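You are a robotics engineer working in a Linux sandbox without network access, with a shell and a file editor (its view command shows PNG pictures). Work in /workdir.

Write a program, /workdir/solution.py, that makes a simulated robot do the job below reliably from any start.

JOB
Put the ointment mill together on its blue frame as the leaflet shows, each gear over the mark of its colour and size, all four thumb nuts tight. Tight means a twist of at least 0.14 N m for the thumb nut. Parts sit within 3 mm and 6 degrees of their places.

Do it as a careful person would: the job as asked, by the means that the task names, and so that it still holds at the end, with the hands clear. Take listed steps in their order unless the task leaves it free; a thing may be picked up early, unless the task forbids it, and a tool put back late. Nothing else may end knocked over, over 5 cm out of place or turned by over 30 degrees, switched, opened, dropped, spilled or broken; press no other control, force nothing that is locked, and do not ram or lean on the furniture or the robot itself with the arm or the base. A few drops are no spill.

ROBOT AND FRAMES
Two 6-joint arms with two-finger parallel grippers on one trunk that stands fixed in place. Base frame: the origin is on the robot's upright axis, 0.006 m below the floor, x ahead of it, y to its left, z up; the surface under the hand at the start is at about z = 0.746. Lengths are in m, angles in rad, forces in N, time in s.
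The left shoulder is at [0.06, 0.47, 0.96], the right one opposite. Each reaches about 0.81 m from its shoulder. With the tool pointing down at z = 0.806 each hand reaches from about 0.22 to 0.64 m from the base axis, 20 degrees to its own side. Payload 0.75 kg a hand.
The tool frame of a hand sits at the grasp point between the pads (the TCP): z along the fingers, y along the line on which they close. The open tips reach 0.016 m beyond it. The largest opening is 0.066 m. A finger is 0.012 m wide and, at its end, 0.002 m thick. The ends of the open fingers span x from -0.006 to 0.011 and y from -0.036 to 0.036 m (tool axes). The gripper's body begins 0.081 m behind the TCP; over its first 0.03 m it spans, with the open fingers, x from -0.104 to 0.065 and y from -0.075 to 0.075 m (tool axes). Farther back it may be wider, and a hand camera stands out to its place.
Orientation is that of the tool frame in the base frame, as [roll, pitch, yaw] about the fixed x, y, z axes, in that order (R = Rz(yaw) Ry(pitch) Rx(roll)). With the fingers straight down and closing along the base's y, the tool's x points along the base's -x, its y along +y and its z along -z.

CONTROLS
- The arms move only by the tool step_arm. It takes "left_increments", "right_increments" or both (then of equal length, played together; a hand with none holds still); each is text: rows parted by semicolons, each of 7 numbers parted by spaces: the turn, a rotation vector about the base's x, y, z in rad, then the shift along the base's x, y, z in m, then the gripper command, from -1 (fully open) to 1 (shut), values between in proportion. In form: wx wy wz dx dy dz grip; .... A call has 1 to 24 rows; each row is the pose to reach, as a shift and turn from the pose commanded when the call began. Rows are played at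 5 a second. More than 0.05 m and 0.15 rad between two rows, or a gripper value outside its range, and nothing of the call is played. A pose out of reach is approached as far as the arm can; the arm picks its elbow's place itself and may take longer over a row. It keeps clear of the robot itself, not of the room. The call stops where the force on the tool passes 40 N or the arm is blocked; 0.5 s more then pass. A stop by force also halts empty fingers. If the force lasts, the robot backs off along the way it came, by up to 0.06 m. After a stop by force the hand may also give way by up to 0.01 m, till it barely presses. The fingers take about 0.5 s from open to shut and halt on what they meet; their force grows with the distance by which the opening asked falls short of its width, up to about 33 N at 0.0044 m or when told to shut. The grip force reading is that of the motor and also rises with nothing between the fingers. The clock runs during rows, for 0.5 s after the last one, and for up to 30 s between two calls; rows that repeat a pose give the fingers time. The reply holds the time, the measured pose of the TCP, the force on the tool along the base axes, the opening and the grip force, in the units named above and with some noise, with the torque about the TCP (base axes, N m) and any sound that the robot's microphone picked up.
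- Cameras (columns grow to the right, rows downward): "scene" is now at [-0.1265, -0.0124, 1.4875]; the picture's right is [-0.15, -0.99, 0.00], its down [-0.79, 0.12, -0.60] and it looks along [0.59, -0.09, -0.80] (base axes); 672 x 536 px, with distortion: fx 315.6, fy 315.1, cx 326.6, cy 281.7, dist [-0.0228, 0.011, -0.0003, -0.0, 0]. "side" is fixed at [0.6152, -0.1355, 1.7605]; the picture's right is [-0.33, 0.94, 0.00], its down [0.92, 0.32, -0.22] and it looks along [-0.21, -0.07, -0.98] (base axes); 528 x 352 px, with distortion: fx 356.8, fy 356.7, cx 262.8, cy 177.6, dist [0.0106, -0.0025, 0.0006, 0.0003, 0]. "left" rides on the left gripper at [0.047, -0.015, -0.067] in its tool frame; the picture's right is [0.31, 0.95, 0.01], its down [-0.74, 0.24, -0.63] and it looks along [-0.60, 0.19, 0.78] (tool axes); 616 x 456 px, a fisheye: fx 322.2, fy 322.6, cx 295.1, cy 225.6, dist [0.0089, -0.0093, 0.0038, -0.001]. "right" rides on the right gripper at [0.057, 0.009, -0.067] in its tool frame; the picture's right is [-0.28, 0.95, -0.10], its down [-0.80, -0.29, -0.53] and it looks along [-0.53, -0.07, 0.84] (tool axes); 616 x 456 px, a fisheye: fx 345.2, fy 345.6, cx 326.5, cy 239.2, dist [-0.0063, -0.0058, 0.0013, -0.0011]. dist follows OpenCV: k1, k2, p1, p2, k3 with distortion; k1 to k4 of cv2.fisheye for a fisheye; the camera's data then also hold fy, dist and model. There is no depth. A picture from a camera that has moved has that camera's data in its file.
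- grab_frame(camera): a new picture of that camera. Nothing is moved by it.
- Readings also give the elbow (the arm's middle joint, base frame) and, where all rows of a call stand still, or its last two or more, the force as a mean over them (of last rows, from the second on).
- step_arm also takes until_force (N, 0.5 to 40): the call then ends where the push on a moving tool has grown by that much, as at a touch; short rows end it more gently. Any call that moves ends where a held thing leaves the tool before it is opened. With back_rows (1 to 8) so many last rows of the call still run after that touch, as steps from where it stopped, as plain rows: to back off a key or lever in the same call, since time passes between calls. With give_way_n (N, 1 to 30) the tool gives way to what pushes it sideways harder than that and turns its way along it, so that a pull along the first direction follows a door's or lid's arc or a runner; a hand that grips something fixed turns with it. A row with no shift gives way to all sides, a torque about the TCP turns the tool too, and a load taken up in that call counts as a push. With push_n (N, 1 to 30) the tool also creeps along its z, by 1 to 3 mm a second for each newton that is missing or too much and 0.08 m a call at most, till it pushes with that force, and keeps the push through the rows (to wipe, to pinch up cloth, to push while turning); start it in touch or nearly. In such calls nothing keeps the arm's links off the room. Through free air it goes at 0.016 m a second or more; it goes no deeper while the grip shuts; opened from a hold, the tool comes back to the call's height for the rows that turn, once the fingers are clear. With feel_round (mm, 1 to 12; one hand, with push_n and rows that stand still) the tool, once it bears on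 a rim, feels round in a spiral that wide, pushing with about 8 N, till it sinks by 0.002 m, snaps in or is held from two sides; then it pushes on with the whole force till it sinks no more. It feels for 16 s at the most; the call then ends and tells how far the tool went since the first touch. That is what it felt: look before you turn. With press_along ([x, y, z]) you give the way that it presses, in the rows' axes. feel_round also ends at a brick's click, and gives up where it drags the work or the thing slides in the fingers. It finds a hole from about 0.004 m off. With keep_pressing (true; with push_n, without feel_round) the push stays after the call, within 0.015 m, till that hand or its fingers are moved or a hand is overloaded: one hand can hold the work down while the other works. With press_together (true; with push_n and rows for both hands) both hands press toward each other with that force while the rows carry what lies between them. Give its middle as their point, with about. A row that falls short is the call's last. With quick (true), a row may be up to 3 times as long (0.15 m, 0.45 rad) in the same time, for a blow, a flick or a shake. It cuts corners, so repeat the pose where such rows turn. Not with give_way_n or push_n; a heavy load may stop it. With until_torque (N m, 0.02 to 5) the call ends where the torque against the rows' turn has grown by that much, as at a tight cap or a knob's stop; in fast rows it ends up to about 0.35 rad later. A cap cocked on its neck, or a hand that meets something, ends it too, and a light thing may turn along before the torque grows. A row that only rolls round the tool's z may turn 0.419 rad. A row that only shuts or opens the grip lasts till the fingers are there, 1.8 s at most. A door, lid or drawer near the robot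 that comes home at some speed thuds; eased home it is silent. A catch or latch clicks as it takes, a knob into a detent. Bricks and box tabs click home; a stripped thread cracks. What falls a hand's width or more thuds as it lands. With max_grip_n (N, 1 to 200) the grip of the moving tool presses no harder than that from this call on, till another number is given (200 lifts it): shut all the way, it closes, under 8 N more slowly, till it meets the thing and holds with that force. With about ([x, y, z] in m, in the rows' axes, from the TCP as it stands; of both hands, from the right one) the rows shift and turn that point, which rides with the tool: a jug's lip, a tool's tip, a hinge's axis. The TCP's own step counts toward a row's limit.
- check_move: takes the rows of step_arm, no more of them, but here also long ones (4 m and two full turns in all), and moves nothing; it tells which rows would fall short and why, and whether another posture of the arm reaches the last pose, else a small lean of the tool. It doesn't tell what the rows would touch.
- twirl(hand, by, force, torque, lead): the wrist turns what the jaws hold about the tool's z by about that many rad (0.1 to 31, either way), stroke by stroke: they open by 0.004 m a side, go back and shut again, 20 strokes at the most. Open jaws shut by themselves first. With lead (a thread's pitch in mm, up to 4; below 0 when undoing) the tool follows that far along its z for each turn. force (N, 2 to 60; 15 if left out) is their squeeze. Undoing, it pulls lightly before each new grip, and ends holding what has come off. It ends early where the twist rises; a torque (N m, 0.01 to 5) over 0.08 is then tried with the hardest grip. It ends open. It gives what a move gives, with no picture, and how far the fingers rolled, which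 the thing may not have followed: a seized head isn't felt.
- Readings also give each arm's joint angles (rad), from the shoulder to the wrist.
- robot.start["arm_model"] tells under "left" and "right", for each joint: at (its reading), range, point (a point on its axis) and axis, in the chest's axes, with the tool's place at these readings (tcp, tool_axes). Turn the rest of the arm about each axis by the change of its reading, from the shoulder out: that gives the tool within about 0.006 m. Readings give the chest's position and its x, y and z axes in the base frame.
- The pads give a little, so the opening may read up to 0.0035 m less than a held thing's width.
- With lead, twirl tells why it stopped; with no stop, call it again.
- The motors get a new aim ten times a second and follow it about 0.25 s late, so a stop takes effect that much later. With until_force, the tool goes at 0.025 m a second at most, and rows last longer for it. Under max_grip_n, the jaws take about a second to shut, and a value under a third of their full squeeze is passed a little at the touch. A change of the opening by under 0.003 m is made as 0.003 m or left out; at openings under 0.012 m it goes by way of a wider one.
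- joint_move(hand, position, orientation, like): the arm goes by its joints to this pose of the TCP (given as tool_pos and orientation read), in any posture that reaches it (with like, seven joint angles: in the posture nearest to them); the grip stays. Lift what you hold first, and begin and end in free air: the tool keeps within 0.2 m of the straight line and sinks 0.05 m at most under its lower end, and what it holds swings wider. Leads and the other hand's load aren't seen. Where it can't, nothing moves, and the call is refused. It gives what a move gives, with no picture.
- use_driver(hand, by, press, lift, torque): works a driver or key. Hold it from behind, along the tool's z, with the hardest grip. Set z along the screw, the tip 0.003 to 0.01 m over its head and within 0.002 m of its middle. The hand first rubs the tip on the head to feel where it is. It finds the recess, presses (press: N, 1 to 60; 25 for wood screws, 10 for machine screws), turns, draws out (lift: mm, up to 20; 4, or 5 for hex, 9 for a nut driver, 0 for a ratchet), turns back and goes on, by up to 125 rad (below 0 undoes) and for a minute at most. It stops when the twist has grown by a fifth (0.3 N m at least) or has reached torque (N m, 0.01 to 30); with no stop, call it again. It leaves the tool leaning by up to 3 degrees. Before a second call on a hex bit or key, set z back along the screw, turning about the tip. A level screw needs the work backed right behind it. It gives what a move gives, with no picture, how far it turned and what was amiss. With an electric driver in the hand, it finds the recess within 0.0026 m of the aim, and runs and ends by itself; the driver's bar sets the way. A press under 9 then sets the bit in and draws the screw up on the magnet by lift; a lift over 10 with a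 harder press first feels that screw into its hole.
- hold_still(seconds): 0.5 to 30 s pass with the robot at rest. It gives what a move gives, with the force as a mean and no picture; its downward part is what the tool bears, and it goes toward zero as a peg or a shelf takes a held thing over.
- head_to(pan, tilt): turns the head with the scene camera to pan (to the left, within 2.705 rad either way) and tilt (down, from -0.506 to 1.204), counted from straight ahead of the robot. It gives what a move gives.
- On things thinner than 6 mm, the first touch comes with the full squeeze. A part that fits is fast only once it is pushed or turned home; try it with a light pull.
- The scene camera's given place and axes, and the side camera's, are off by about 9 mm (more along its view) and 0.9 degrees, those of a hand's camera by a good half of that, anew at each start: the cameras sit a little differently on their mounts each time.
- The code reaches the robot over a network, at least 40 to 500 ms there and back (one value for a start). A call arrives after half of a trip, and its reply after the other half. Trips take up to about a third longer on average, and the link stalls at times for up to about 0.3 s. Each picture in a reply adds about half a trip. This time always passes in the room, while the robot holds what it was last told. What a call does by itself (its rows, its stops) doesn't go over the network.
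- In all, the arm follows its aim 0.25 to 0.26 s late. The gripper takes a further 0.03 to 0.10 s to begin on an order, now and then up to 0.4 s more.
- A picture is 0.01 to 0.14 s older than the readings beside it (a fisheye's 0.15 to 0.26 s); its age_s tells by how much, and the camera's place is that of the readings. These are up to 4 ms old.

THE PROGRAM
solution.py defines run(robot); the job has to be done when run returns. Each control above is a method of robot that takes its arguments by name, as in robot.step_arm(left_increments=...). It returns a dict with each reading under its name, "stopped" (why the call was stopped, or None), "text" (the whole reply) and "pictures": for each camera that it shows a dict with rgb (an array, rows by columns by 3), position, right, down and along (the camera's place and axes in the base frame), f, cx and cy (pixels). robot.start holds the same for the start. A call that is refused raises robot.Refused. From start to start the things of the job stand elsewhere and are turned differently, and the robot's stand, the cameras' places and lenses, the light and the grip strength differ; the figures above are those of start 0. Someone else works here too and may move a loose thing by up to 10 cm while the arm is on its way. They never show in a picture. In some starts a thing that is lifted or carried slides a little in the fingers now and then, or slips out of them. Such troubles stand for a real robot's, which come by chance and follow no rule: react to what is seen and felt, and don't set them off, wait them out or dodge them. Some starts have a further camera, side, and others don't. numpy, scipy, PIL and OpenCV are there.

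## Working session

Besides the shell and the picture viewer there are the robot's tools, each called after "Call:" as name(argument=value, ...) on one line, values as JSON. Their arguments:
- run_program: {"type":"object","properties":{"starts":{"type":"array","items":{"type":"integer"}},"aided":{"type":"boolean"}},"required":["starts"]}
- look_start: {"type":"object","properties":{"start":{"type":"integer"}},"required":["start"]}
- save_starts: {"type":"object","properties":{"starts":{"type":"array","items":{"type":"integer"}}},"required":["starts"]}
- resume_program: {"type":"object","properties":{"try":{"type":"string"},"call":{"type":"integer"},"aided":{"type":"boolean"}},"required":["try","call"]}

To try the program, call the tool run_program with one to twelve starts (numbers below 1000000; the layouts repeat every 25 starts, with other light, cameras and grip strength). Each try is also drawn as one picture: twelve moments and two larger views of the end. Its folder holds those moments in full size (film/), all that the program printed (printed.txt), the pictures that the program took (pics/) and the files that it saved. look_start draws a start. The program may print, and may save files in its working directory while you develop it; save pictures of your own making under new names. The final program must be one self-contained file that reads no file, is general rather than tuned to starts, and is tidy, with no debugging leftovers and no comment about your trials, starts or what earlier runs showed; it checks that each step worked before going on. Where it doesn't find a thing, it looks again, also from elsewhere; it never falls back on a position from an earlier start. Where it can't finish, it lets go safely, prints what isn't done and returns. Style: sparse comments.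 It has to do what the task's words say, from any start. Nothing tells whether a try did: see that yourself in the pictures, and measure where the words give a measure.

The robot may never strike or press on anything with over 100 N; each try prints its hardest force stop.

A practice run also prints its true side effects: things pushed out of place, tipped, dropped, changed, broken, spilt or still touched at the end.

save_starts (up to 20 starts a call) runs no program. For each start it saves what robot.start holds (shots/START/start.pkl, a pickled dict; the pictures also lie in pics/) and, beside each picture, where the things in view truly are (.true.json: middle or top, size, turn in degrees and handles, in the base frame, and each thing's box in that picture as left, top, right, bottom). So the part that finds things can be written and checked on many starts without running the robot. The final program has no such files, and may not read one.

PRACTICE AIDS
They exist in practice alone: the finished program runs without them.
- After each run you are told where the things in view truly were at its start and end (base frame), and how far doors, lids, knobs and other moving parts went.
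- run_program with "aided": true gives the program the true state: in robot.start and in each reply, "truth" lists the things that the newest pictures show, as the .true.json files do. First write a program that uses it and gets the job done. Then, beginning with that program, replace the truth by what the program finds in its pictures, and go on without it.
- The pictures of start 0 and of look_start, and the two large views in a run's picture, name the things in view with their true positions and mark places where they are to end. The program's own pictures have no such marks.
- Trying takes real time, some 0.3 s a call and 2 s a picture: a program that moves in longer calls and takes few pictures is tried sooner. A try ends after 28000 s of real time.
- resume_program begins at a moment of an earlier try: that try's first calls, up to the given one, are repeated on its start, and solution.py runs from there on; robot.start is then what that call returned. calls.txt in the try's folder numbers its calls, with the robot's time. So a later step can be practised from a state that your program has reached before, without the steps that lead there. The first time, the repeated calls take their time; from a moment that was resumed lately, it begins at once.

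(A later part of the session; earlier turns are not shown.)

```bash
cd /workdir && cat src/g_arm.py src/h_world.py
```

```text
# ---------------------------------------------------------------- the arms

UPPER_ARM, FOREARM, WRIST = 0.3059, 0.3, 0.2
JOINTS = ((EZ, 0), (EY, UPPER_ARM), (EY, FOREARM), (EZ, 0), (EY, WRIST), (EZ, 0))
LOWEST = np.array([-2.0, -0.9, 0.16, -2.2, 0.1, -2.95])
HIGHEST = np.array([2.0, 1.405, 2.6, 2.2, 2.14, 2.95])
SAG = 0.014
DOWN = np.diag([-1.0, 1.0, -1.0])
WIDEST = 0.066


def links(shoulder, q):
    """The pose at the end of each link."""
    poses = [pose(shoulder)]
    for (axis, length), angle in zip(JOINTS, q):
        R = rot(axis * angle)
        poses.append(poses[-1] @ pose(R[:, 2] * length, R))
    return poses


def joints_for(shoulder, T, least_bend=0.0):
    """The joint angles for a pose, or for the nearest one at that height where the arm is too short."""
    wrist = T[:3, 3] - WRIST * T[:3, 2] - shoulder
    longest = UPPER_ARM ** 2 + FOREARM ** 2 + 2 * UPPER_ARM * FOREARM * np.cos(least_bend)
    wrist[:2] = capped(wrist[:2], np.sqrt(max(longest - wrist[2] ** 2, 1e-4)))
    elbow = np.arccos(np.clip((wrist @ wrist - UPPER_ARM ** 2 - FOREARM ** 2) / (2 * UPPER_ARM * FOREARM), -1, 1))
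    azimuth = np.arctan2(wrist[1], wrist[0])
    lift = np.arctan2(np.hypot(*wrist[:2]), wrist[2])
    lift -= np.arctan2(FOREARM * np.sin(elbow), UPPER_ARM + FOREARM * np.cos(elbow))
    M = (rot(EZ * azimuth) @ rot(EY * (lift + elbow))).T @ T[:3, :3]
    return np.array([azimuth, lift, elbow, np.arctan2(M[1, 2], M[0, 2]), np.arccos(np.clip(M[2, 2], -1, 1)),
                     np.arctan2(M[2, 1], -M[2, 0])])


def flipped(q):
    """The other posture of the wrist for the same pose."""
    return np.r_[q[:3], wrap(q[3] + np.pi), -q[4], wrap(q[5] + np.pi)]


class Posture:
    """Where the tool truly is at given joint readings, by the arm's estimated errors."""

    SPREAD = np.r_[[0.012] * 3, [0.04] * 3, [0.008] * 2, [0.005] * 2, [4 * MM] * 3, [0.002] * 2]

    def __init__(self, arm, q):
        self.arm, self.q = arm, q

    @staticmethod
    def bending(q):
        """How the joints' zero errors and their sag under gravity enter the angles."""
        load = np.zeros((6, 4))
        level, upright = np.sin(q[1] + q[2]), np.cos(q[1] + q[2])
        load[1, 0] = 0.6 * np.sin(q[1]) + 0.4 * level - 0.8
        load[2, 1] = level - 0.9
        load[3, 2] = level * np.sin(q[3]) * np.sin(q[4])
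        load[4, 3] = level * np.cos(q[3]) * np.cos(q[4]) + upright * np.sin(q[4])
        return np.c_[np.eye(6), load]

    def links(self):
        return links(self.arm.shoulder, self.q + self.bending(self.q) @ self.arm.errors.value[:10])

    @property
    def T(self):
        return self.arm.footing() @ self.links()[-1]

    def joint_twists(self):
        return np.array([twist_matrix(T)[:, 3:] @ axis for T, (axis, _) in zip(self.links(), JOINTS)]).T

    def twists(self):
        footing = twist_matrix(pose(self.arm.shoulder))[:, :5]
        return [(self.arm.errors, np.c_[self.joint_twists() @ self.bending(self.q), footing])]

    def slack(self):
        """How far the hand may still be from that, in its own axes."""
        joints = np.linalg.solve(twist_matrix(self.T), self.joint_twists()) * np.repeat([0.001, 0.002], 3)
        return np.c_[joints, np.diag(np.repeat([0.2 * MM, 0.0005], 3))]


class Arm:
    """One arm: its readings, its estimated errors and its moves."""

    def __init__(self, rig, name):
        self.rig, self.name = rig, name
        self.side = 1 if name == "left" else -1
        self.shoulder = np.array([0.06, 0.47 * self.side, 0.96])
        self.parking = pose((0.33, 0.45 * self.side, 1.06), DOWN)
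        self.errors = Numbers(np.zeros(len(Posture.SPREAD)))
        self.hand, self.q = Node(None, np.eye(4)), np.zeros(6)
        self.grip, self.load, self.other, self.view = WIDEST, None, None, None
        self.read(rig.robot.start)
        self.aim = self.q
        self.mount = Offset(inv(self.hand.T) @ camera_pose(rig.picture(name, rig.robot.start)))
        rig.belief.start(self.errors, Posture.SPREAD)
        rig.belief.start(self.mount, [4 * MM] * 3 + [0.4 * DEG] * 3)

    def read(self, reply):
        def value(key):
            return np.array(reply[f"{self.name}_{key}"], float)

        R = Rotation.from_euler("xyz", value("orientation")).as_matrix()
        q = joints_for(self.shoulder, pose(value("tool_pos"), R))
        q = flipped(q) if value("joint angles")[5] < 0 else q
        self.opening, self.force = float(value("opening")), value("wrist_force")
        if norm(q - self.q) > 1e-4:
            keep, self.q = np.exp(-2 * norm(q - self.q)), q
            self.hand.parent = Posture(self, q)
            slack = self.hand.parent.slack() * (2 if self.load else 1)
            self.hand.offset = self.rig.belief.pass_on(self.hand.offset, keep, slack)

    def bodies(self):
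        """The fingers, the palm and the forearm as they stand now."""
        hand = Node(self.hand.parent, self.hand.offset)
        return [*(Body("finger", FINGERS[side], hand, pose(EY * side * self.opening / 2)) for side in (-1, 1)),
                Body("palm", PALM, hand, np.eye(4)), Body("forearm", LINK, None, links(self.shoulder, self.q)[3])]

    def footing(self):
        errors = self.errors.value
        return shifted(turned(np.eye(4), np.r_[errors[13:], 0], self.shoulder), errors[10:13])

    def pose_at(self, q):
        return Posture(self, q).T @ self.hand.offset.value

    @property
    def aimed(self):
        return self.pose_at(self.aim)

    def solve(self, T):
        errors = self.errors.value[:10]
        true = joints_for(self.shoulder, inv(self.footing()) @ T @ inv(self.hand.offset.value), LOWEST[2] + errors[2])
        return true - Posture.bending(true - Posture.bending(true) @ errors) @ errors

    @staticmethod
    def room(q):
        """How far the joints are from their limits."""
        return min((q - LOWEST).min(), (HIGHEST - q).min())

    def play(self, postures, **options):
        """One call of step_arm through these joint postures."""
        start, grip = links(self.shoulder, self.aim)[-1], 1 - 2 * self.grip / WIDEST
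        rows = [np.r_[np.roll(gap(links(self.shoulder, q)[-1], start), 3), grip] for q in postures]
        text = ";".join(" ".join(f"{x:.5f}" for x in row) for row in rows)
        reply = self.rig.call("step_arm", **{f"{self.name}_increments": text}, **options)
        self.aim = self.q if reply["stopped"] else postures[-1]
        return reply

    def follow(self, waypoints, pace=0.04):
        """Goes through the postures at `pace` metres a row; false where the move was stopped."""
        postures = [self.aim]
        for q in np.clip(waypoints, LOWEST - 0.02, HIGHEST + 0.02):
            a = postures[-1]
            poses = [links(self.shoulder, between)[-1] for between in np.linspace(a, q, 7)]
            steps = np.array([gap(B, A) for A, B in zip(poses, poses[1:])])
            count = int(6 * max(norm(steps[:, :3]).max() / pace, norm(steps[:, 3:]).max() / 0.135)) + 1
            postures += list(np.linspace(a, q, count + 1)[1:])
        return not any(self.play(postures[i:i + 24])["stopped"] for i in range(1, len(postures), 24))

    def glide(self, shift, turn=(0, 0, 0), about=None, pace=0.012):
        """Moves the aim along a straight line."""
        start = self.aimed
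        end = shifted(turned(start, turn, start[:3, 3] if about is None else about), shift)
        return self.follow([self.solve(T) for T in line(start, end, pace)])

    def settle(self, rider, target, within=0.6 * MM, tries=6):
        """Steers a pose that rides on the hand to the target. The shoulder sticks going up, so it comes from above."""
        for _ in range(tries):
            error = gap(target, rider.T)
            if norm(error[:2]) < within and abs(error[2]) < within + MM and norm(error[3:]) < within / 0.05:
                return True
            rise = error[2] + 4 * MM if error[2] > within + MM else min(0.0, error[2] + 0.5 * MM)
            gain = 1.0 if norm(error[:2]) > 3 * MM else 0.8
            if not self.glide(np.r_[gain * error[:2], rise], 0.7 * error[3:], rider.T[:3, 3]):
                raise Trouble(f"the {self.name} hand met something")
            if norm((self.aimed - self.hand.T)[:2, 3]) > 0.025 or abs((self.aimed - self.hand.T)[2, 3] - 0.012) > 0.03:
                self.relax()
                raise Trouble(f"the {self.name} hand can't get to its place")
        return False

    def ease(self):
        """In free air the aim can lie no farther from the readings than friction allows."""
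        step = gap(self.aimed, self.hand.T)
        if norm(step[:2]) > 0.012 or abs(step[2] - 0.008) > 0.018 or norm(step[3:]) > 0.07:
            self.aim = self.solve(shifted(self.hand.T, EZ * 6 * MM))
            return False
        return True

    def relax(self):
        self.follow([self.q], 0.01)

        self.grip = opening
        self.play([self.aim] * 2)


class Rig:
    """The robot's controls and cameras."""

    def __init__(self, robot, belief):
        self.robot, self.belief, self.head, self.still = robot, belief, None, True
        self.arms = [Arm(self, name) for name in HANDS]
        self.arms[0].other, self.arms[1].other = self.arms[::-1]

    def call(self, control, **arguments):
        try:
            reply = getattr(self.robot, control)(**arguments)
        except self.robot.Refused as refusal:
            raise Trouble(f"{control} was refused: {refusal}") from refusal
        self.still = control == "hold_still"
        for arm in self.arms:
            arm.read(reply)
        return reply

    def picture(self, camera, reply=None):
        if reply is None or camera not in reply["pictures"]:
            if not self.still:
                self.call("hold_still", seconds=0.5)
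            reply = self.robot.grab_frame(camera=camera)
        return reply["pictures"][camera]

    def look(self, arm):
        picture = self.picture(arm.name)
        fingers = arm.bodies()[:2]
        arm.view = View(picture, Node(fingers[0].parent, arm.mount), fingers + arm.other.bodies())
        return arm.view

    def turn_head(self, pan, tilt):
        self.call("head_to", pan=pan, tilt=tilt)
        self.head = None

    def overview(self):
        picture = self.picture("scene")
        self.head = self.head or Node(None, camera_pose(picture))
        return View(picture, self.head, [body for arm in self.arms for body in arm.bodies()])


# ---------------------------------------------------------------- the things on the table

WORKSPACE = ((0.2, 0.76), (-0.66, 0.46))
KIT = (GUARD, DRIVE, FEED, OUTLET, CHUTE, NUT, HOPPER, POT, BAR)
FLIP = pose(R=rot(EZ * np.pi))


class Part(Body):
    def __init__(self, kind, world, T):
        super().__init__(kind.name, kind.shape, world.table, inv(world.table.T) @ T, world.scale)
        self.kind, self.seat = kind, None


class World:
    """Where the table, the frame and the parts are believed to be."""

    def __init__(self):
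        self.belief = Belief()
        self.table, self.scale = Node(None, pose((0.45, 0, 0.74))), Numbers([0.96])
        self.belief.start(self.table.offset, [0, 0, 8 * MM, 0, 0, 0])
        self.belief.start(self.scale, [0.03])
        self.frame, self.cradle, self.parts = None, None, []
        self.rear, self.sides, self.overview = WORKSPACE[0][1], WORKSPACE[1], None

    @property
    def size(self):
        return self.scale.value[0]

    @property
    def height(self):
        return self.table.T[2, 3]

    @property
    def bodies(self):
        return [body for body in (self.frame, self.cradle) if body] + self.parts

    def solids(self, *left_out):
        return [body.solid() for body in self.bodies if body not in left_out]

    @property
    def mill(self):
        return [self.frame] + [part for part in self.parts if part.seat]

    def loose(self, *kinds):
        return [part for part in self.parts if part.kind in kinds and not part.seat]

    def seat_pose(self, seat, frame=None):
        return (self.frame.T if frame is None else frame) @ flat_pose(*np.array(seat[:3]) * MM * self.size, seat[3] * DEG)

    def nearest_pose(self, kind, seat, T):
        """Of the attitudes in which a part fits its seat, the one most like T."""
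        seated, arc = self.seat_pose(seat), 2 * np.pi / kind.turns
        return seated @ flat_pose(0, 0, 0, np.round(wrap(yaw_of(T) - yaw_of(seated)) / arc) * arc)

    def doubt(self, part, shift, turn, afresh=True):
        """Lets a part be off by about this much, in the ways in which it can move."""
        if part.parent is self.table and part.kind not in ROLLERS:
            spread = np.kron(np.eye(2), part.T[:3, :3].T) * [shift, shift, 0.2 * MM, 0, 0, turn]
        else:
            spread = [shift, shift, min(shift, 2 * MM), turn, turn / 2, turn]
        if afresh:
            self.belief.drop(part.offset)
        self.belief.loosen(part.offset, spread)

    def judge(self, part, views):
        """Fits the part to the views and tells how well it agrees with them, from 0 to 1."""
        share, amount = fit(self.belief, [(view, part) for view in views], self.bodies)
        return share * amount / (amount + 6) * min(1.0, paint_share(views, part, self.bodies) / 0.65)

    def track(self, part, views, least=0.5, poses=None):
        """Refines a part from the best of some poses; changes nothing where the pictures don't bear it out."""
        before, best, after = self.belief.snapshot(), least, None
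        for T in poses or [part.T]:
            part.hang(part.parent, T)
            score = self.judge(part, views)
            if score > best:
                best, after = score, self.belief.snapshot()
            self.belief.restore(before)
        self.belief.restore(after or before)
        return best if after else 0.0

    def best_views(self, part, views, count=4):
        solid = part.solid()
        worth = [view.refresh().edges(solid, self.solids(part) + [b.solid() for b in view.blockers])[2].sum()
                 / norm(view.eye - solid.middle) for view in views]
        return [views[i] for i in np.argsort(worth)[::-1][:count]]

    def find(self, kind, views, region=WORKSPACE, count=1):
        """Looks for parts of one kind and adds those that it finds."""
        rest = pose(EZ * (self.height + CRADLE_HEIGHT * self.size * (kind in ROLLERS)))
        peaks = scan(views, Part(kind, self, rest), rest, region, self.bodies)
        trials, before, found = [], self.belief.snapshot(), []
        for _, T in peaks[:4 + 3 * count]:
            for turn in (np.eye(4), FLIP)[:1 + (kind.shape.folds == 2 > kind.turns)]:
                part = Part(kind, self, T @ turn)
                self.doubt(part, 5 * MM, 3 * DEG)
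                trials.append((self.judge(part, self.best_views(part, views)), part.T))
                self.belief.restore(before)
        for score, T in sorted(trials, key=lambda trial: -trial[0]):
            part = Part(kind, self, T)
            inside = part.solid().world(part.shape.inside)
            if score > 0.52 and len(found) < count and all(s.distance(inside, MM) > 0 for s in self.solids(self.cradle)):
                self.doubt(part, 2 * MM, 1 * DEG)
                self.parts.append(part)
                found.append(part)
        return found

    def forget(self, part):
        self.parts.remove(part)
        self.belief.drop(part.offset)

    def bound(self, overview):
        """Notes the stretch of table that the kit takes up, and the cradle under the rollers."""
        middles = np.array([body.solid().middle for body in self.bodies])
        ends = [body.solid().world(body.shape.corners)[:, 0].max() for body in [self.frame] + self.loose(*ROLLERS)]
        self.rear = max(*ends, middles[:, 0].max() + 0.03) + 0.01
        self.sides, self.overview = (middles[:, 1].min(), middles[:, 1].max() + 0.05), overview
        rollers = self.loose(*ROLLERS)
        x, y = np.mean([roller.T[:2, 3] for roller in rollers], 0)
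        self.cradle = Body("cradle", CRADLE, None, flat_pose(x, y, self.height, yaw_of(rollers[0].T)), self.scale)
        for roller in rollers:
            roller.hang(self.cradle, roller.T)

    def is_bare(self, solid):
        """Whether the first look around showed nothing but table top under the solid and beside it."""
        points = solid.world(solid.shape.middle + (solid.shape.half + 0.012) * np.c_[OFFSETS, 0 * OFFSETS[:, 0]][::12])
        points[:, 2] = self.height
        view = self.overview.refresh()
        return view.paints[(PAINTS.index("steel"), *view.cell(view.project(points)))].mean() > 0.9
```

```bash
cd /workdir && cat src/i_plan.py src/j_work.py
```

```text
# ---------------------------------------------------------------- planning

Carry = namedtuple("Carry", "cost arm grasp target drop")
BERTH = 0.02


def hand_solids(T, opening):
    return [Solid(FINGERS[side], T @ pose(EY * side * opening / 2)) for side in (-1, 1)] + [Solid(PALM, T)]


def arm_solids(arm, q, opening):
    return hand_solids(arm.pose_at(q), opening) + [Solid(LINK, links(arm.shoulder, q)[3])]


def clearance(solids, obstacles, enough):
    return min([enough] + [a.clearance(b, enough) for a in solids for b in obstacles])


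def way_out(T):
    """The steepest way up that leads straight out from between the fingers."""
    return unit(EZ - T[2, 1] * T[:3, 1])


def outlook(arm, target, distance, azimuth, slant, roll):
    """The pose of the hand at which its camera has the target just beside the fingertips."""
    R = rot(-EZ * arm.side * azimuth * DEG) @ rot(-EY * slant * DEG)
    eye = target + distance * R[:, 2]
    R = R @ rot(EZ * roll * DEG) @ rot(EY * 18 * DEG) @ DOWN
    return pose(eye - R @ arm.mount.value[:3, 3], R)


def stations(a, b):
    return np.linspace(a, b, int(abs(b - a) @ (0.5, 0.4, 0.2, 0.2, 0.2, 0.1) / 0.025) + 2)


class Planner:
    """Chooses holds and ways that the arms can reach and that touch nothing."""

    def __init__(self, world, arms):
        self.world, self.arms = world, arms

    def hold(self, grasp):
        return pose(grasp.point * self.world.size - grasp.back, grasp.R)

    def opening(self, grasp, play=None):
        return min(WIDEST, grasp.width * self.world.size + (grasp.play if play is None else play))

    def free_space(self, solids, obstacles, enough):
        """The clearance from the obstacles, the robot's stand and the leaflet that leans back behind the work."""
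        corners = np.vstack([solid.world(solid.shape.corners) for solid in solids])
        rear = (self.world.rear + 0.35 * (corners[:, 2] - self.world.height) - corners[:, 0]).min()
        return min(rear, clearance(solids, obstacles + [Solid(STAND, np.eye(4))], enough))

    def grip_space(self, arm, T, opening, obstacles):
        solids = arm_solids(arm, arm.solve(T), opening)
        lowest = [solid.world(solid.shape.corners)[:, 2].min() - self.world.height for solid in solids]
        return min(self.free_space(solids[:2], obstacles, 4 * MM), min(lowest[:2]) + 2 * MM,
                   self.free_space(solids[2:], obstacles, 8 * MM) - 4 * MM, min(lowest[2:]) - 4 * MM)

    @staticmethod
    def strain(arm, T):
        """A cost for working at a pose; infinite where it, or the air above it, is out of reach."""
        if norm(T[:3, 3] - WRIST * T[:3, 2] - arm.shoulder) > UPPER_ARM + FOREARM + 0.01:
            return np.inf
        q = arm.solve(T)
        if arm.room(q) < 0.03 or (q[2] < 0.45 and arm.room(arm.solve(shifted(T, EZ * 0.04))) < 0.01):
            return np.inf
        tight = np.maximum(0, [(0.55 - q[2]) / 0.25, (0.5 - q[4]) / 0.25, (q[1] - 1.25) / 0.12])
        return tight @ tight + 0.2 * q[3] ** 2 + 0.03 * q[5] ** 2 + 1.5 * (1 + T[2, 2])

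    def carries(self, part, start, targets, arms):
        """All reachable ways to take the part from `start` to one of the targets, the easiest first."""
        turns = [pose(R=rot(EZ * 2 * np.pi * i / part.kind.turns)) for i in range(part.kind.turns)]
        found, known = [], {}
        for arm, grasp in itertools.product(arms, part.kind.grasps):
            hold = self.hold(grasp)
            cost = grasp.cost + self.strain(arm, start @ hold)
            for (i, target), turn in itertools.product(enumerate(targets), turns if np.isfinite(cost) else ()):
                key = (arm.name, i, *np.rint(turn @ hold * 999.9).flat)
                if key not in known:
                    known[key] = self.strain(arm, target @ turn @ hold)
                if np.isfinite(known[key]):
                    found.append(Carry(cost + known[key], arm, grasp, target @ turn, 0.0))
        return sorted(found, key=lambda carry: carry.cost)

    def best_carry(self, part, start, targets, arms=None, ignore=()):
        obstacles, best, known = self.world.solids(part, *ignore), None, {}

        def space(arm, T, opening, own=None):
            key = (arm.name, opening, *np.rint(T * 999.9).flat)
            if key not in known:
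                known[key] = self.grip_space(arm, T, opening, obstacles)
                if own is not None and clearance(hand_solids(T, opening), [own], MM) < MM:
                    known[key] = -1.0
            return known[key]

        for carry in self.carries(part, start, targets, arms or self.arms):
            if best and carry.cost >= best.cost:
                break
            hold = self.hold(carry.grasp)
            taking = space(carry.arm, start @ hold, self.opening(carry.grasp), part.solid(start))
            # The rollers nearly touch, so the fingers may have to let one slide the last bit down its slots.
            for drop in np.arange(0, 15 if part.kind in ROLLERS else 1, 2) * MM if taking > 0.5 * MM else ():
                leaving = space(carry.arm, shifted(carry.target, EZ * drop) @ hold, self.opening(carry.grasp, 3 * MM))
                leaving += 2 * MM * (part.kind in ROLLERS)
                cost = carry.cost + drop / (5 * MM) + sum(max(0, 4 - s / MM) ** 2 / 4 for s in (taking, leaving))
                if leaving > 0.5 * MM and (not best or cost < best.cost):
                    best = carry._replace(cost=cost, drop=drop)
        return best

    @staticmethod
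    def swept(arm, q):
        solids = arm_solids(arm, q, max(arm.grip, arm.opening))
        return solids + [arm.load.solid(arm.pose_at(q) @ arm.load.offset.value)] if arm.load else solids

    def in_air(self, solids, obstacles):
        lowest = min(solid.world(solid.shape.corners)[:, 2].min() for solid in solids)
        return lowest > self.world.height + BERTH and self.free_space(solids, obstacles, BERTH) >= BERTH

    def route(self, arm, goal):
        """Postures that lead up, over whatever stands between, and down to just above the goal."""
        obstacles, ends = self.world.solids(arm.load), (arm.hand.T, goal)
        for height in min(T[2, 3] for T in ends) + np.arange(0, 0.3, 0.015):
            rises = [max(0, height - T[2, 3]) for T in ends]
            way = stations(*(arm.solve(shifted(T, EZ * rise)) for T, rise in zip(ends, rises)))
            if all(self.in_air(self.swept(arm, q), obstacles) for q in way):
                break
        tops = [shifted(T, EZ * (rise + SAG)) for T, rise in zip(ends, rises)]
        up = line(arm.aimed, tops[0], 0.025) + tops[:1] if rises[0] else []
        down = tops[1:] + line(tops[1], shifted(goal, EZ * SAG), 0.02) if rises[1] else []
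        poses = up + tops[1:] + down
        return [arm.solve(T) for T in poses + poses[-1:]]

    def meets_other(self, arm, route, berth=0.04):
        other = self.swept(arm.other, arm.other.q)
        return any(clearance(self.swept(arm, q), other, berth) < berth
                   for a, b in zip(route, route[1:]) for q in stations(a, b)[1:])

    def outlooks(self, arm, target, distances, slants, rolls=(0,)):
        """Poses in free air and in easy reach from which the hand's camera faces the target."""
        obstacles = self.world.solids()
        for angles in itertools.product(distances, range(-30, 136, 15), slants, rolls):
            T = outlook(arm, target, *angles)
            q = arm.solve(T)
            if (arm.room(q) > 0.2 and abs(q[3]) < 1.4
                    and self.in_air(arm_solids(arm, arm.solve(shifted(T, -EZ * 0.01)), WIDEST), obstacles)):
                yield T

    def tour(self, arm, target, count):
        """Outlooks on the target from high up, in postures as unlike as can be."""
        poses = [T for T in self.outlooks(arm, target, (0.27, 0.35), (15, 30, 42, 54), (-50, 0, 50))
                 if T[2, 3] > self.world.height + 0.185 and T[0, 3] < max(target[0], 0.35)]
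        if not poses:
            return []
        postures = np.array([arm.solve(T) for T in poses])
        chosen = [np.argmin(norm(postures - np.median(postures, 0)))]
        while len(chosen) < min(count, len(poses)):
            chosen.append(np.argmax(norm(postures[:, None] - postures[chosen]).min(1)))
        for i in range(1, len(chosen)):
            chosen[i:] = sorted(chosen[i:], key=lambda k: norm(postures[k] - postures[chosen[i - 1]]))
        return [poses[i] for i in chosen]

    def vantage(self, arm, part, poses):
        """Where this hand best watches a part that the other hand takes through these poses."""
        fixed = self.world.solids(part) + [body.solid() for body in arm.other.bodies()]
        subjects = [part.solid(T) for T in poses]
        target, options = np.mean([solid.middle for solid in subjects], 0), []
        for T in self.outlooks(arm, target, (0.17, 0.21, 0.26, 0.32), (35, 50, 65), (-40, 0, 40)):
            view = arm.view.moved(T @ arm.mount.value)
            apart = norm(np.cross(unit(target - view.eye), unit(target - (arm.other.hand.T @ arm.other.mount.value)[:3, 3])))
            options.append(((0.5 + apart) / np.sqrt(norm(target - view.eye)) - 0.1 * norm(arm.solve(T) - arm.q), T, view))
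        best, best_pose = 0.0, None
        for worth, T, view in sorted(options, key=lambda option: -option[0]):
            if worth > best and not self.meets_other(arm, [arm.solve(T)] * 2, 0.06):
                hiding = fixed + hand_solids(T, WIDEST)[:2]
                worth *= np.mean([view.sees(view.edges(s, framed=False)[0][::3], hiding).mean() for s in subjects]) ** 0.7
                if worth > best:
                    best, best_pose = worth, T
        return best_pose

    def ferry(self, part, keep_out):
        """A carry that sets the part down on free table, clear of the solids in `keep_out`."""
        obstacles, spots = self.world.solids(part) + keep_out, []
        for x, y in itertools.product(np.arange(0.22, 0.5, 0.02), np.arange(*self.world.sides, 0.02)):
            solid = part.solid(pose((x, y, part.T[2, 3]), part.T[:3, :3]))
            if self.world.is_bare(solid) and self.free_space([solid], obstacles, 0.028) >= 0.028:
                spots.append((norm(solid.middle - part.solid().middle) - 3 * solid.clearance(keep_out[-1], 0.07), solid.T))
        for _, T in sorted(spots, key=lambda spot: spot[0])[:40:2]:
            carry = self.best_carry(part, part.T, [T])
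            if carry:
                return carry
        raise Trouble(f"there is no room to put the {part.name} aside")

    def work_strain(self, frame):
        """How hard the four nuts are to turn with the frame at this pose."""
        studs = [self.world.seat_pose(seat, frame)[:3, 3] + EZ * 0.02 for kind, seat in STEPS if kind is NUT]
        return sum(min(self.strain(arm, pose(stud, DOWN)) for arm in self.arms) for stud in studs)

    def blockers(self, shapes, bodies):
        """The bodies that are in the way of something that slides through these solids."""
        return [body for body in bodies if clearance([body.solid()], shapes[1:], 0.02)
                < min(0.02, body.solid().clearance(shapes[0], 0.025) - 3 * MM)]

    def frame_track(self):
        """Poses through which to slide the frame to where both hands can work on it, and what is in the way."""
        frame, options = self.world.frame, []
        for x, y, yaw in itertools.product((0.31, 0.33, 0.35), np.arange(-0.13, 0.06, 0.02), (-100, -90, -80)):
            spot = flat_pose(x, y, frame.T[2, 3], yaw * DEG)
            cost = self.work_strain(spot) + ((y + 0.02) / 0.05) ** 2 + (x - 0.31) / 0.025 + abs(yaw + 90) / 15
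            if np.isfinite(cost) and self.free_space([frame.solid(spot)], [], 0.015) >= 0.015:
                for share in (0.5, 0.1):
                    bend = nudged(frame.T, gap(spot, frame.T) * (0.5, share, 0, 0, 0, share))
                    options.append((cost + 0.5 - share, line(frame.T, bend, 0.03) + line(bend, spot, 0.03)))
        best = (np.inf, None, None)
        for cost, track in sorted(options, key=lambda option: option[0]):
            if cost < best[0]:
                blockers = self.blockers([frame.solid(T) for T in [frame.T] + track], self.world.loose(*KIT))
                cost += sum(1.5 if part.kind in (NUT, POT) else 50 if part.kind in ROLLERS else 3 for part in blockers)
                best = min(best, (cost, track, blockers), key=lambda option: option[0])
        return best[1:]


# ---------------------------------------------------------------- moving about and looking

class Worker:
    """Moves the arms through free air and keeps the belief up to date."""

    def __init__(self, robot):
        self.world = World()
        self.belief = self.world.belief
        self.rig = Rig(robot, self.belief)
        self.arms = self.rig.arms
        self.plan = Planner(self.world, self.arms)

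    def travel(self, arm, goal):
        for _ in range(3):
            route = self.plan.route(arm, goal)
            if goal is not arm.parking and self.plan.meets_other(arm, [arm.q] + route):
                self.park(arm.other)
            if not arm.follow(route, 0.028 if arm.load else 0.042):
                raise Trouble(f"the {arm.name} arm was stopped on its way")
            if arm.ease():
                return
        raise Trouble(f"the {arm.name} arm falls short")

    def park(self, arm):
        if norm(gap(arm.parking, arm.hand.T)[:3]) > 0.04:
            self.travel(arm, arm.parking)

    def look_from(self, arm, T):
        arm.grip = WIDEST
        self.travel(arm, T)
        return self.rig.look(arm)

    def look_over(self, x, y, count=1):
        """Views of a place on the table by the hand on that side."""
        arm = self.arms[int(y < 0)]
        return [self.look_from(arm, T) for T in self.plan.tour(arm, np.array([x, y, self.world.height]), count)]

    def spot_frame(self):
        """Finds the frame roughly with the head's camera."""
        world = self.world
        for pan, tilt in ((-0.1, 0.93), (0.25, 0.8), (-0.45, 0.8), (0.0, 1.1)):
            self.rig.turn_head(pan, tilt)
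            view, rest = self.rig.overview(), pose(EZ * world.height)
            for _, T in scan([view], Part(FRAME, world, rest), rest, ((0.34, 0.76), (-0.36, 0.2)), [])[:3]:
                frame = Part(FRAME, world, T)
                if paint_share([view], frame, []) > 0.5:
                    world.frame = frame
                    world.doubt(frame, 0.017, 3 * DEG)
                    return view
        raise Trouble("the frame is not to be seen")

    def calibrate(self, views, overview):
        """Learns the cameras' mounts from the fingers, and the arms' errors from the frame."""
        world, belief = self.world, self.belief
        for arm in self.arms:
            fit(belief, [(v, finger) for v in views if v.camera.offset is arm.mount for finger in v.blockers[:2]])
            belief.loosen(arm.mount, [0.3 * MM] * 3 + [0] * 3)
        for view in views:
            belief.start(view.camera.parent.offset, view.camera.parent.parent.slack())
        prior, good = belief.cov, []
        for view in views * 2:
            if view not in good and world.track(world.frame, [view]):
                good.append(view)
        if any(sum(view.camera.offset is arm.mount for view in good) < 3 for arm in self.arms):
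            raise Trouble("the hands' cameras don't show the frame clearly")
        belief.cov = prior
        fit(belief, [(view, world.frame) for view in good], search=False)
        for settled in (world.scale, world.table.offset, *(arm.mount for arm in self.arms)):
            belief.fix(settled)
        belief.start(overview.camera.offset, [8 * MM, 8 * MM, 12 * MM] + [0.9 * DEG] * 3)
        fit(belief, [(overview, world.frame)])

    def survey(self):
        world = self.world
        for arm in self.arms:
            self.park(arm)
        overview, near, wide = self.spot_frame(), [], []
        middle = world.frame.T[:3, 3]
        for arm in self.arms:
            near += [self.look_from(arm, T) for T in self.plan.tour(arm, middle + EZ * 0.04, 6)]
            for ahead, aside, slant in ((0.05, 0.27, 30), (-0.16, 0.22, 20)):
                target = middle + (ahead, aside * arm.side - 0.02, 0)
                wide.append(self.look_from(arm, outlook(arm, target, 0.38, 17, slant, 0)))
            self.park(arm)
        self.calibrate(near + wide, overview)
        for kind in KIT:
            world.find(kind, [overview] + wide + near[::2], count=self.missing(kind))
        for view in near + wide:
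            self.belief.drop(view.camera.parent.offset)
        self.search_table()
        world.bound(overview)

    def missing(self, kind):
        return sum(k is kind for k, _ in STEPS) - sum(part.kind is kind for part in self.world.parts)

    def search_table(self, around=None):
        """Looks the table over, place by place, until no part is missing."""
        places = [np.array(place) for place in itertools.product((0.34, 0.58), (0.24, 0.02, -0.2, -0.42))]
        if around is not None:
            places = [around] + sorted(places, key=lambda place: norm(place - around))
        for x, y in places:
            kinds = [kind for kind in KIT if self.missing(kind)]
            views = self.look_over(x, y, 3) if kinds else []
            for kind in kinds:
                self.world.find(kind, views, ((x - 0.14, x + 0.14), (y - 0.14, y + 0.14)), self.missing(kind))
        for kind in filter(self.missing, KIT):
            raise Trouble(f"a {kind.name} is not to be found")

    def follow_mill(self, views):
        """Fits the frame and what sits on it to new views."""
        world, before = self.world, self.belief.snapshot()
        for shift, turn in ((0.5 * MM, 0.2 * DEG), (6 * MM, 3 * DEG)):
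            world.doubt(world.frame, shift, turn, afresh=False)
            if fit(self.belief, [(view, body) for view in views for body in world.mill], world.bodies)[0] > 0.5:
                return True
            self.belief.restore(before)
        return False

    def follow_load(self, arm, views):
        """Fits the part in the hand, which may have slid in the fingers."""
        part = arm.load
        for slide, swivel in ((2 * MM, 3 * DEG), (6 * MM, 12 * DEG)):
            about_tips = np.linalg.solve(twist_matrix(part.offset.value), twist_matrix(pose(TIP * 0.6)))
            self.belief.start(part.offset, about_tips * [slide, 0.5 * MM, slide, swivel / 2, swivel, swivel / 3])
            if self.world.track(part, views, 0.55 if slide < 3 * MM else 0.4):
                return True
        return False

    def station(self, helper, part, poses):
        """Brings the free hand to where it can watch; gives the arms whose cameras are then of use."""
        T = self.plan.vantage(helper, part, poses)
        if T is None or self.plan.meets_other(helper, [helper.q] + self.plan.route(helper, T)):
            self.park(helper)
        if T is None or self.plan.meets_other(helper, [helper.q] + self.plan.route(helper, T)):
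            return [helper.other]
        self.travel(helper, T)
        return [helper.other, helper]
```

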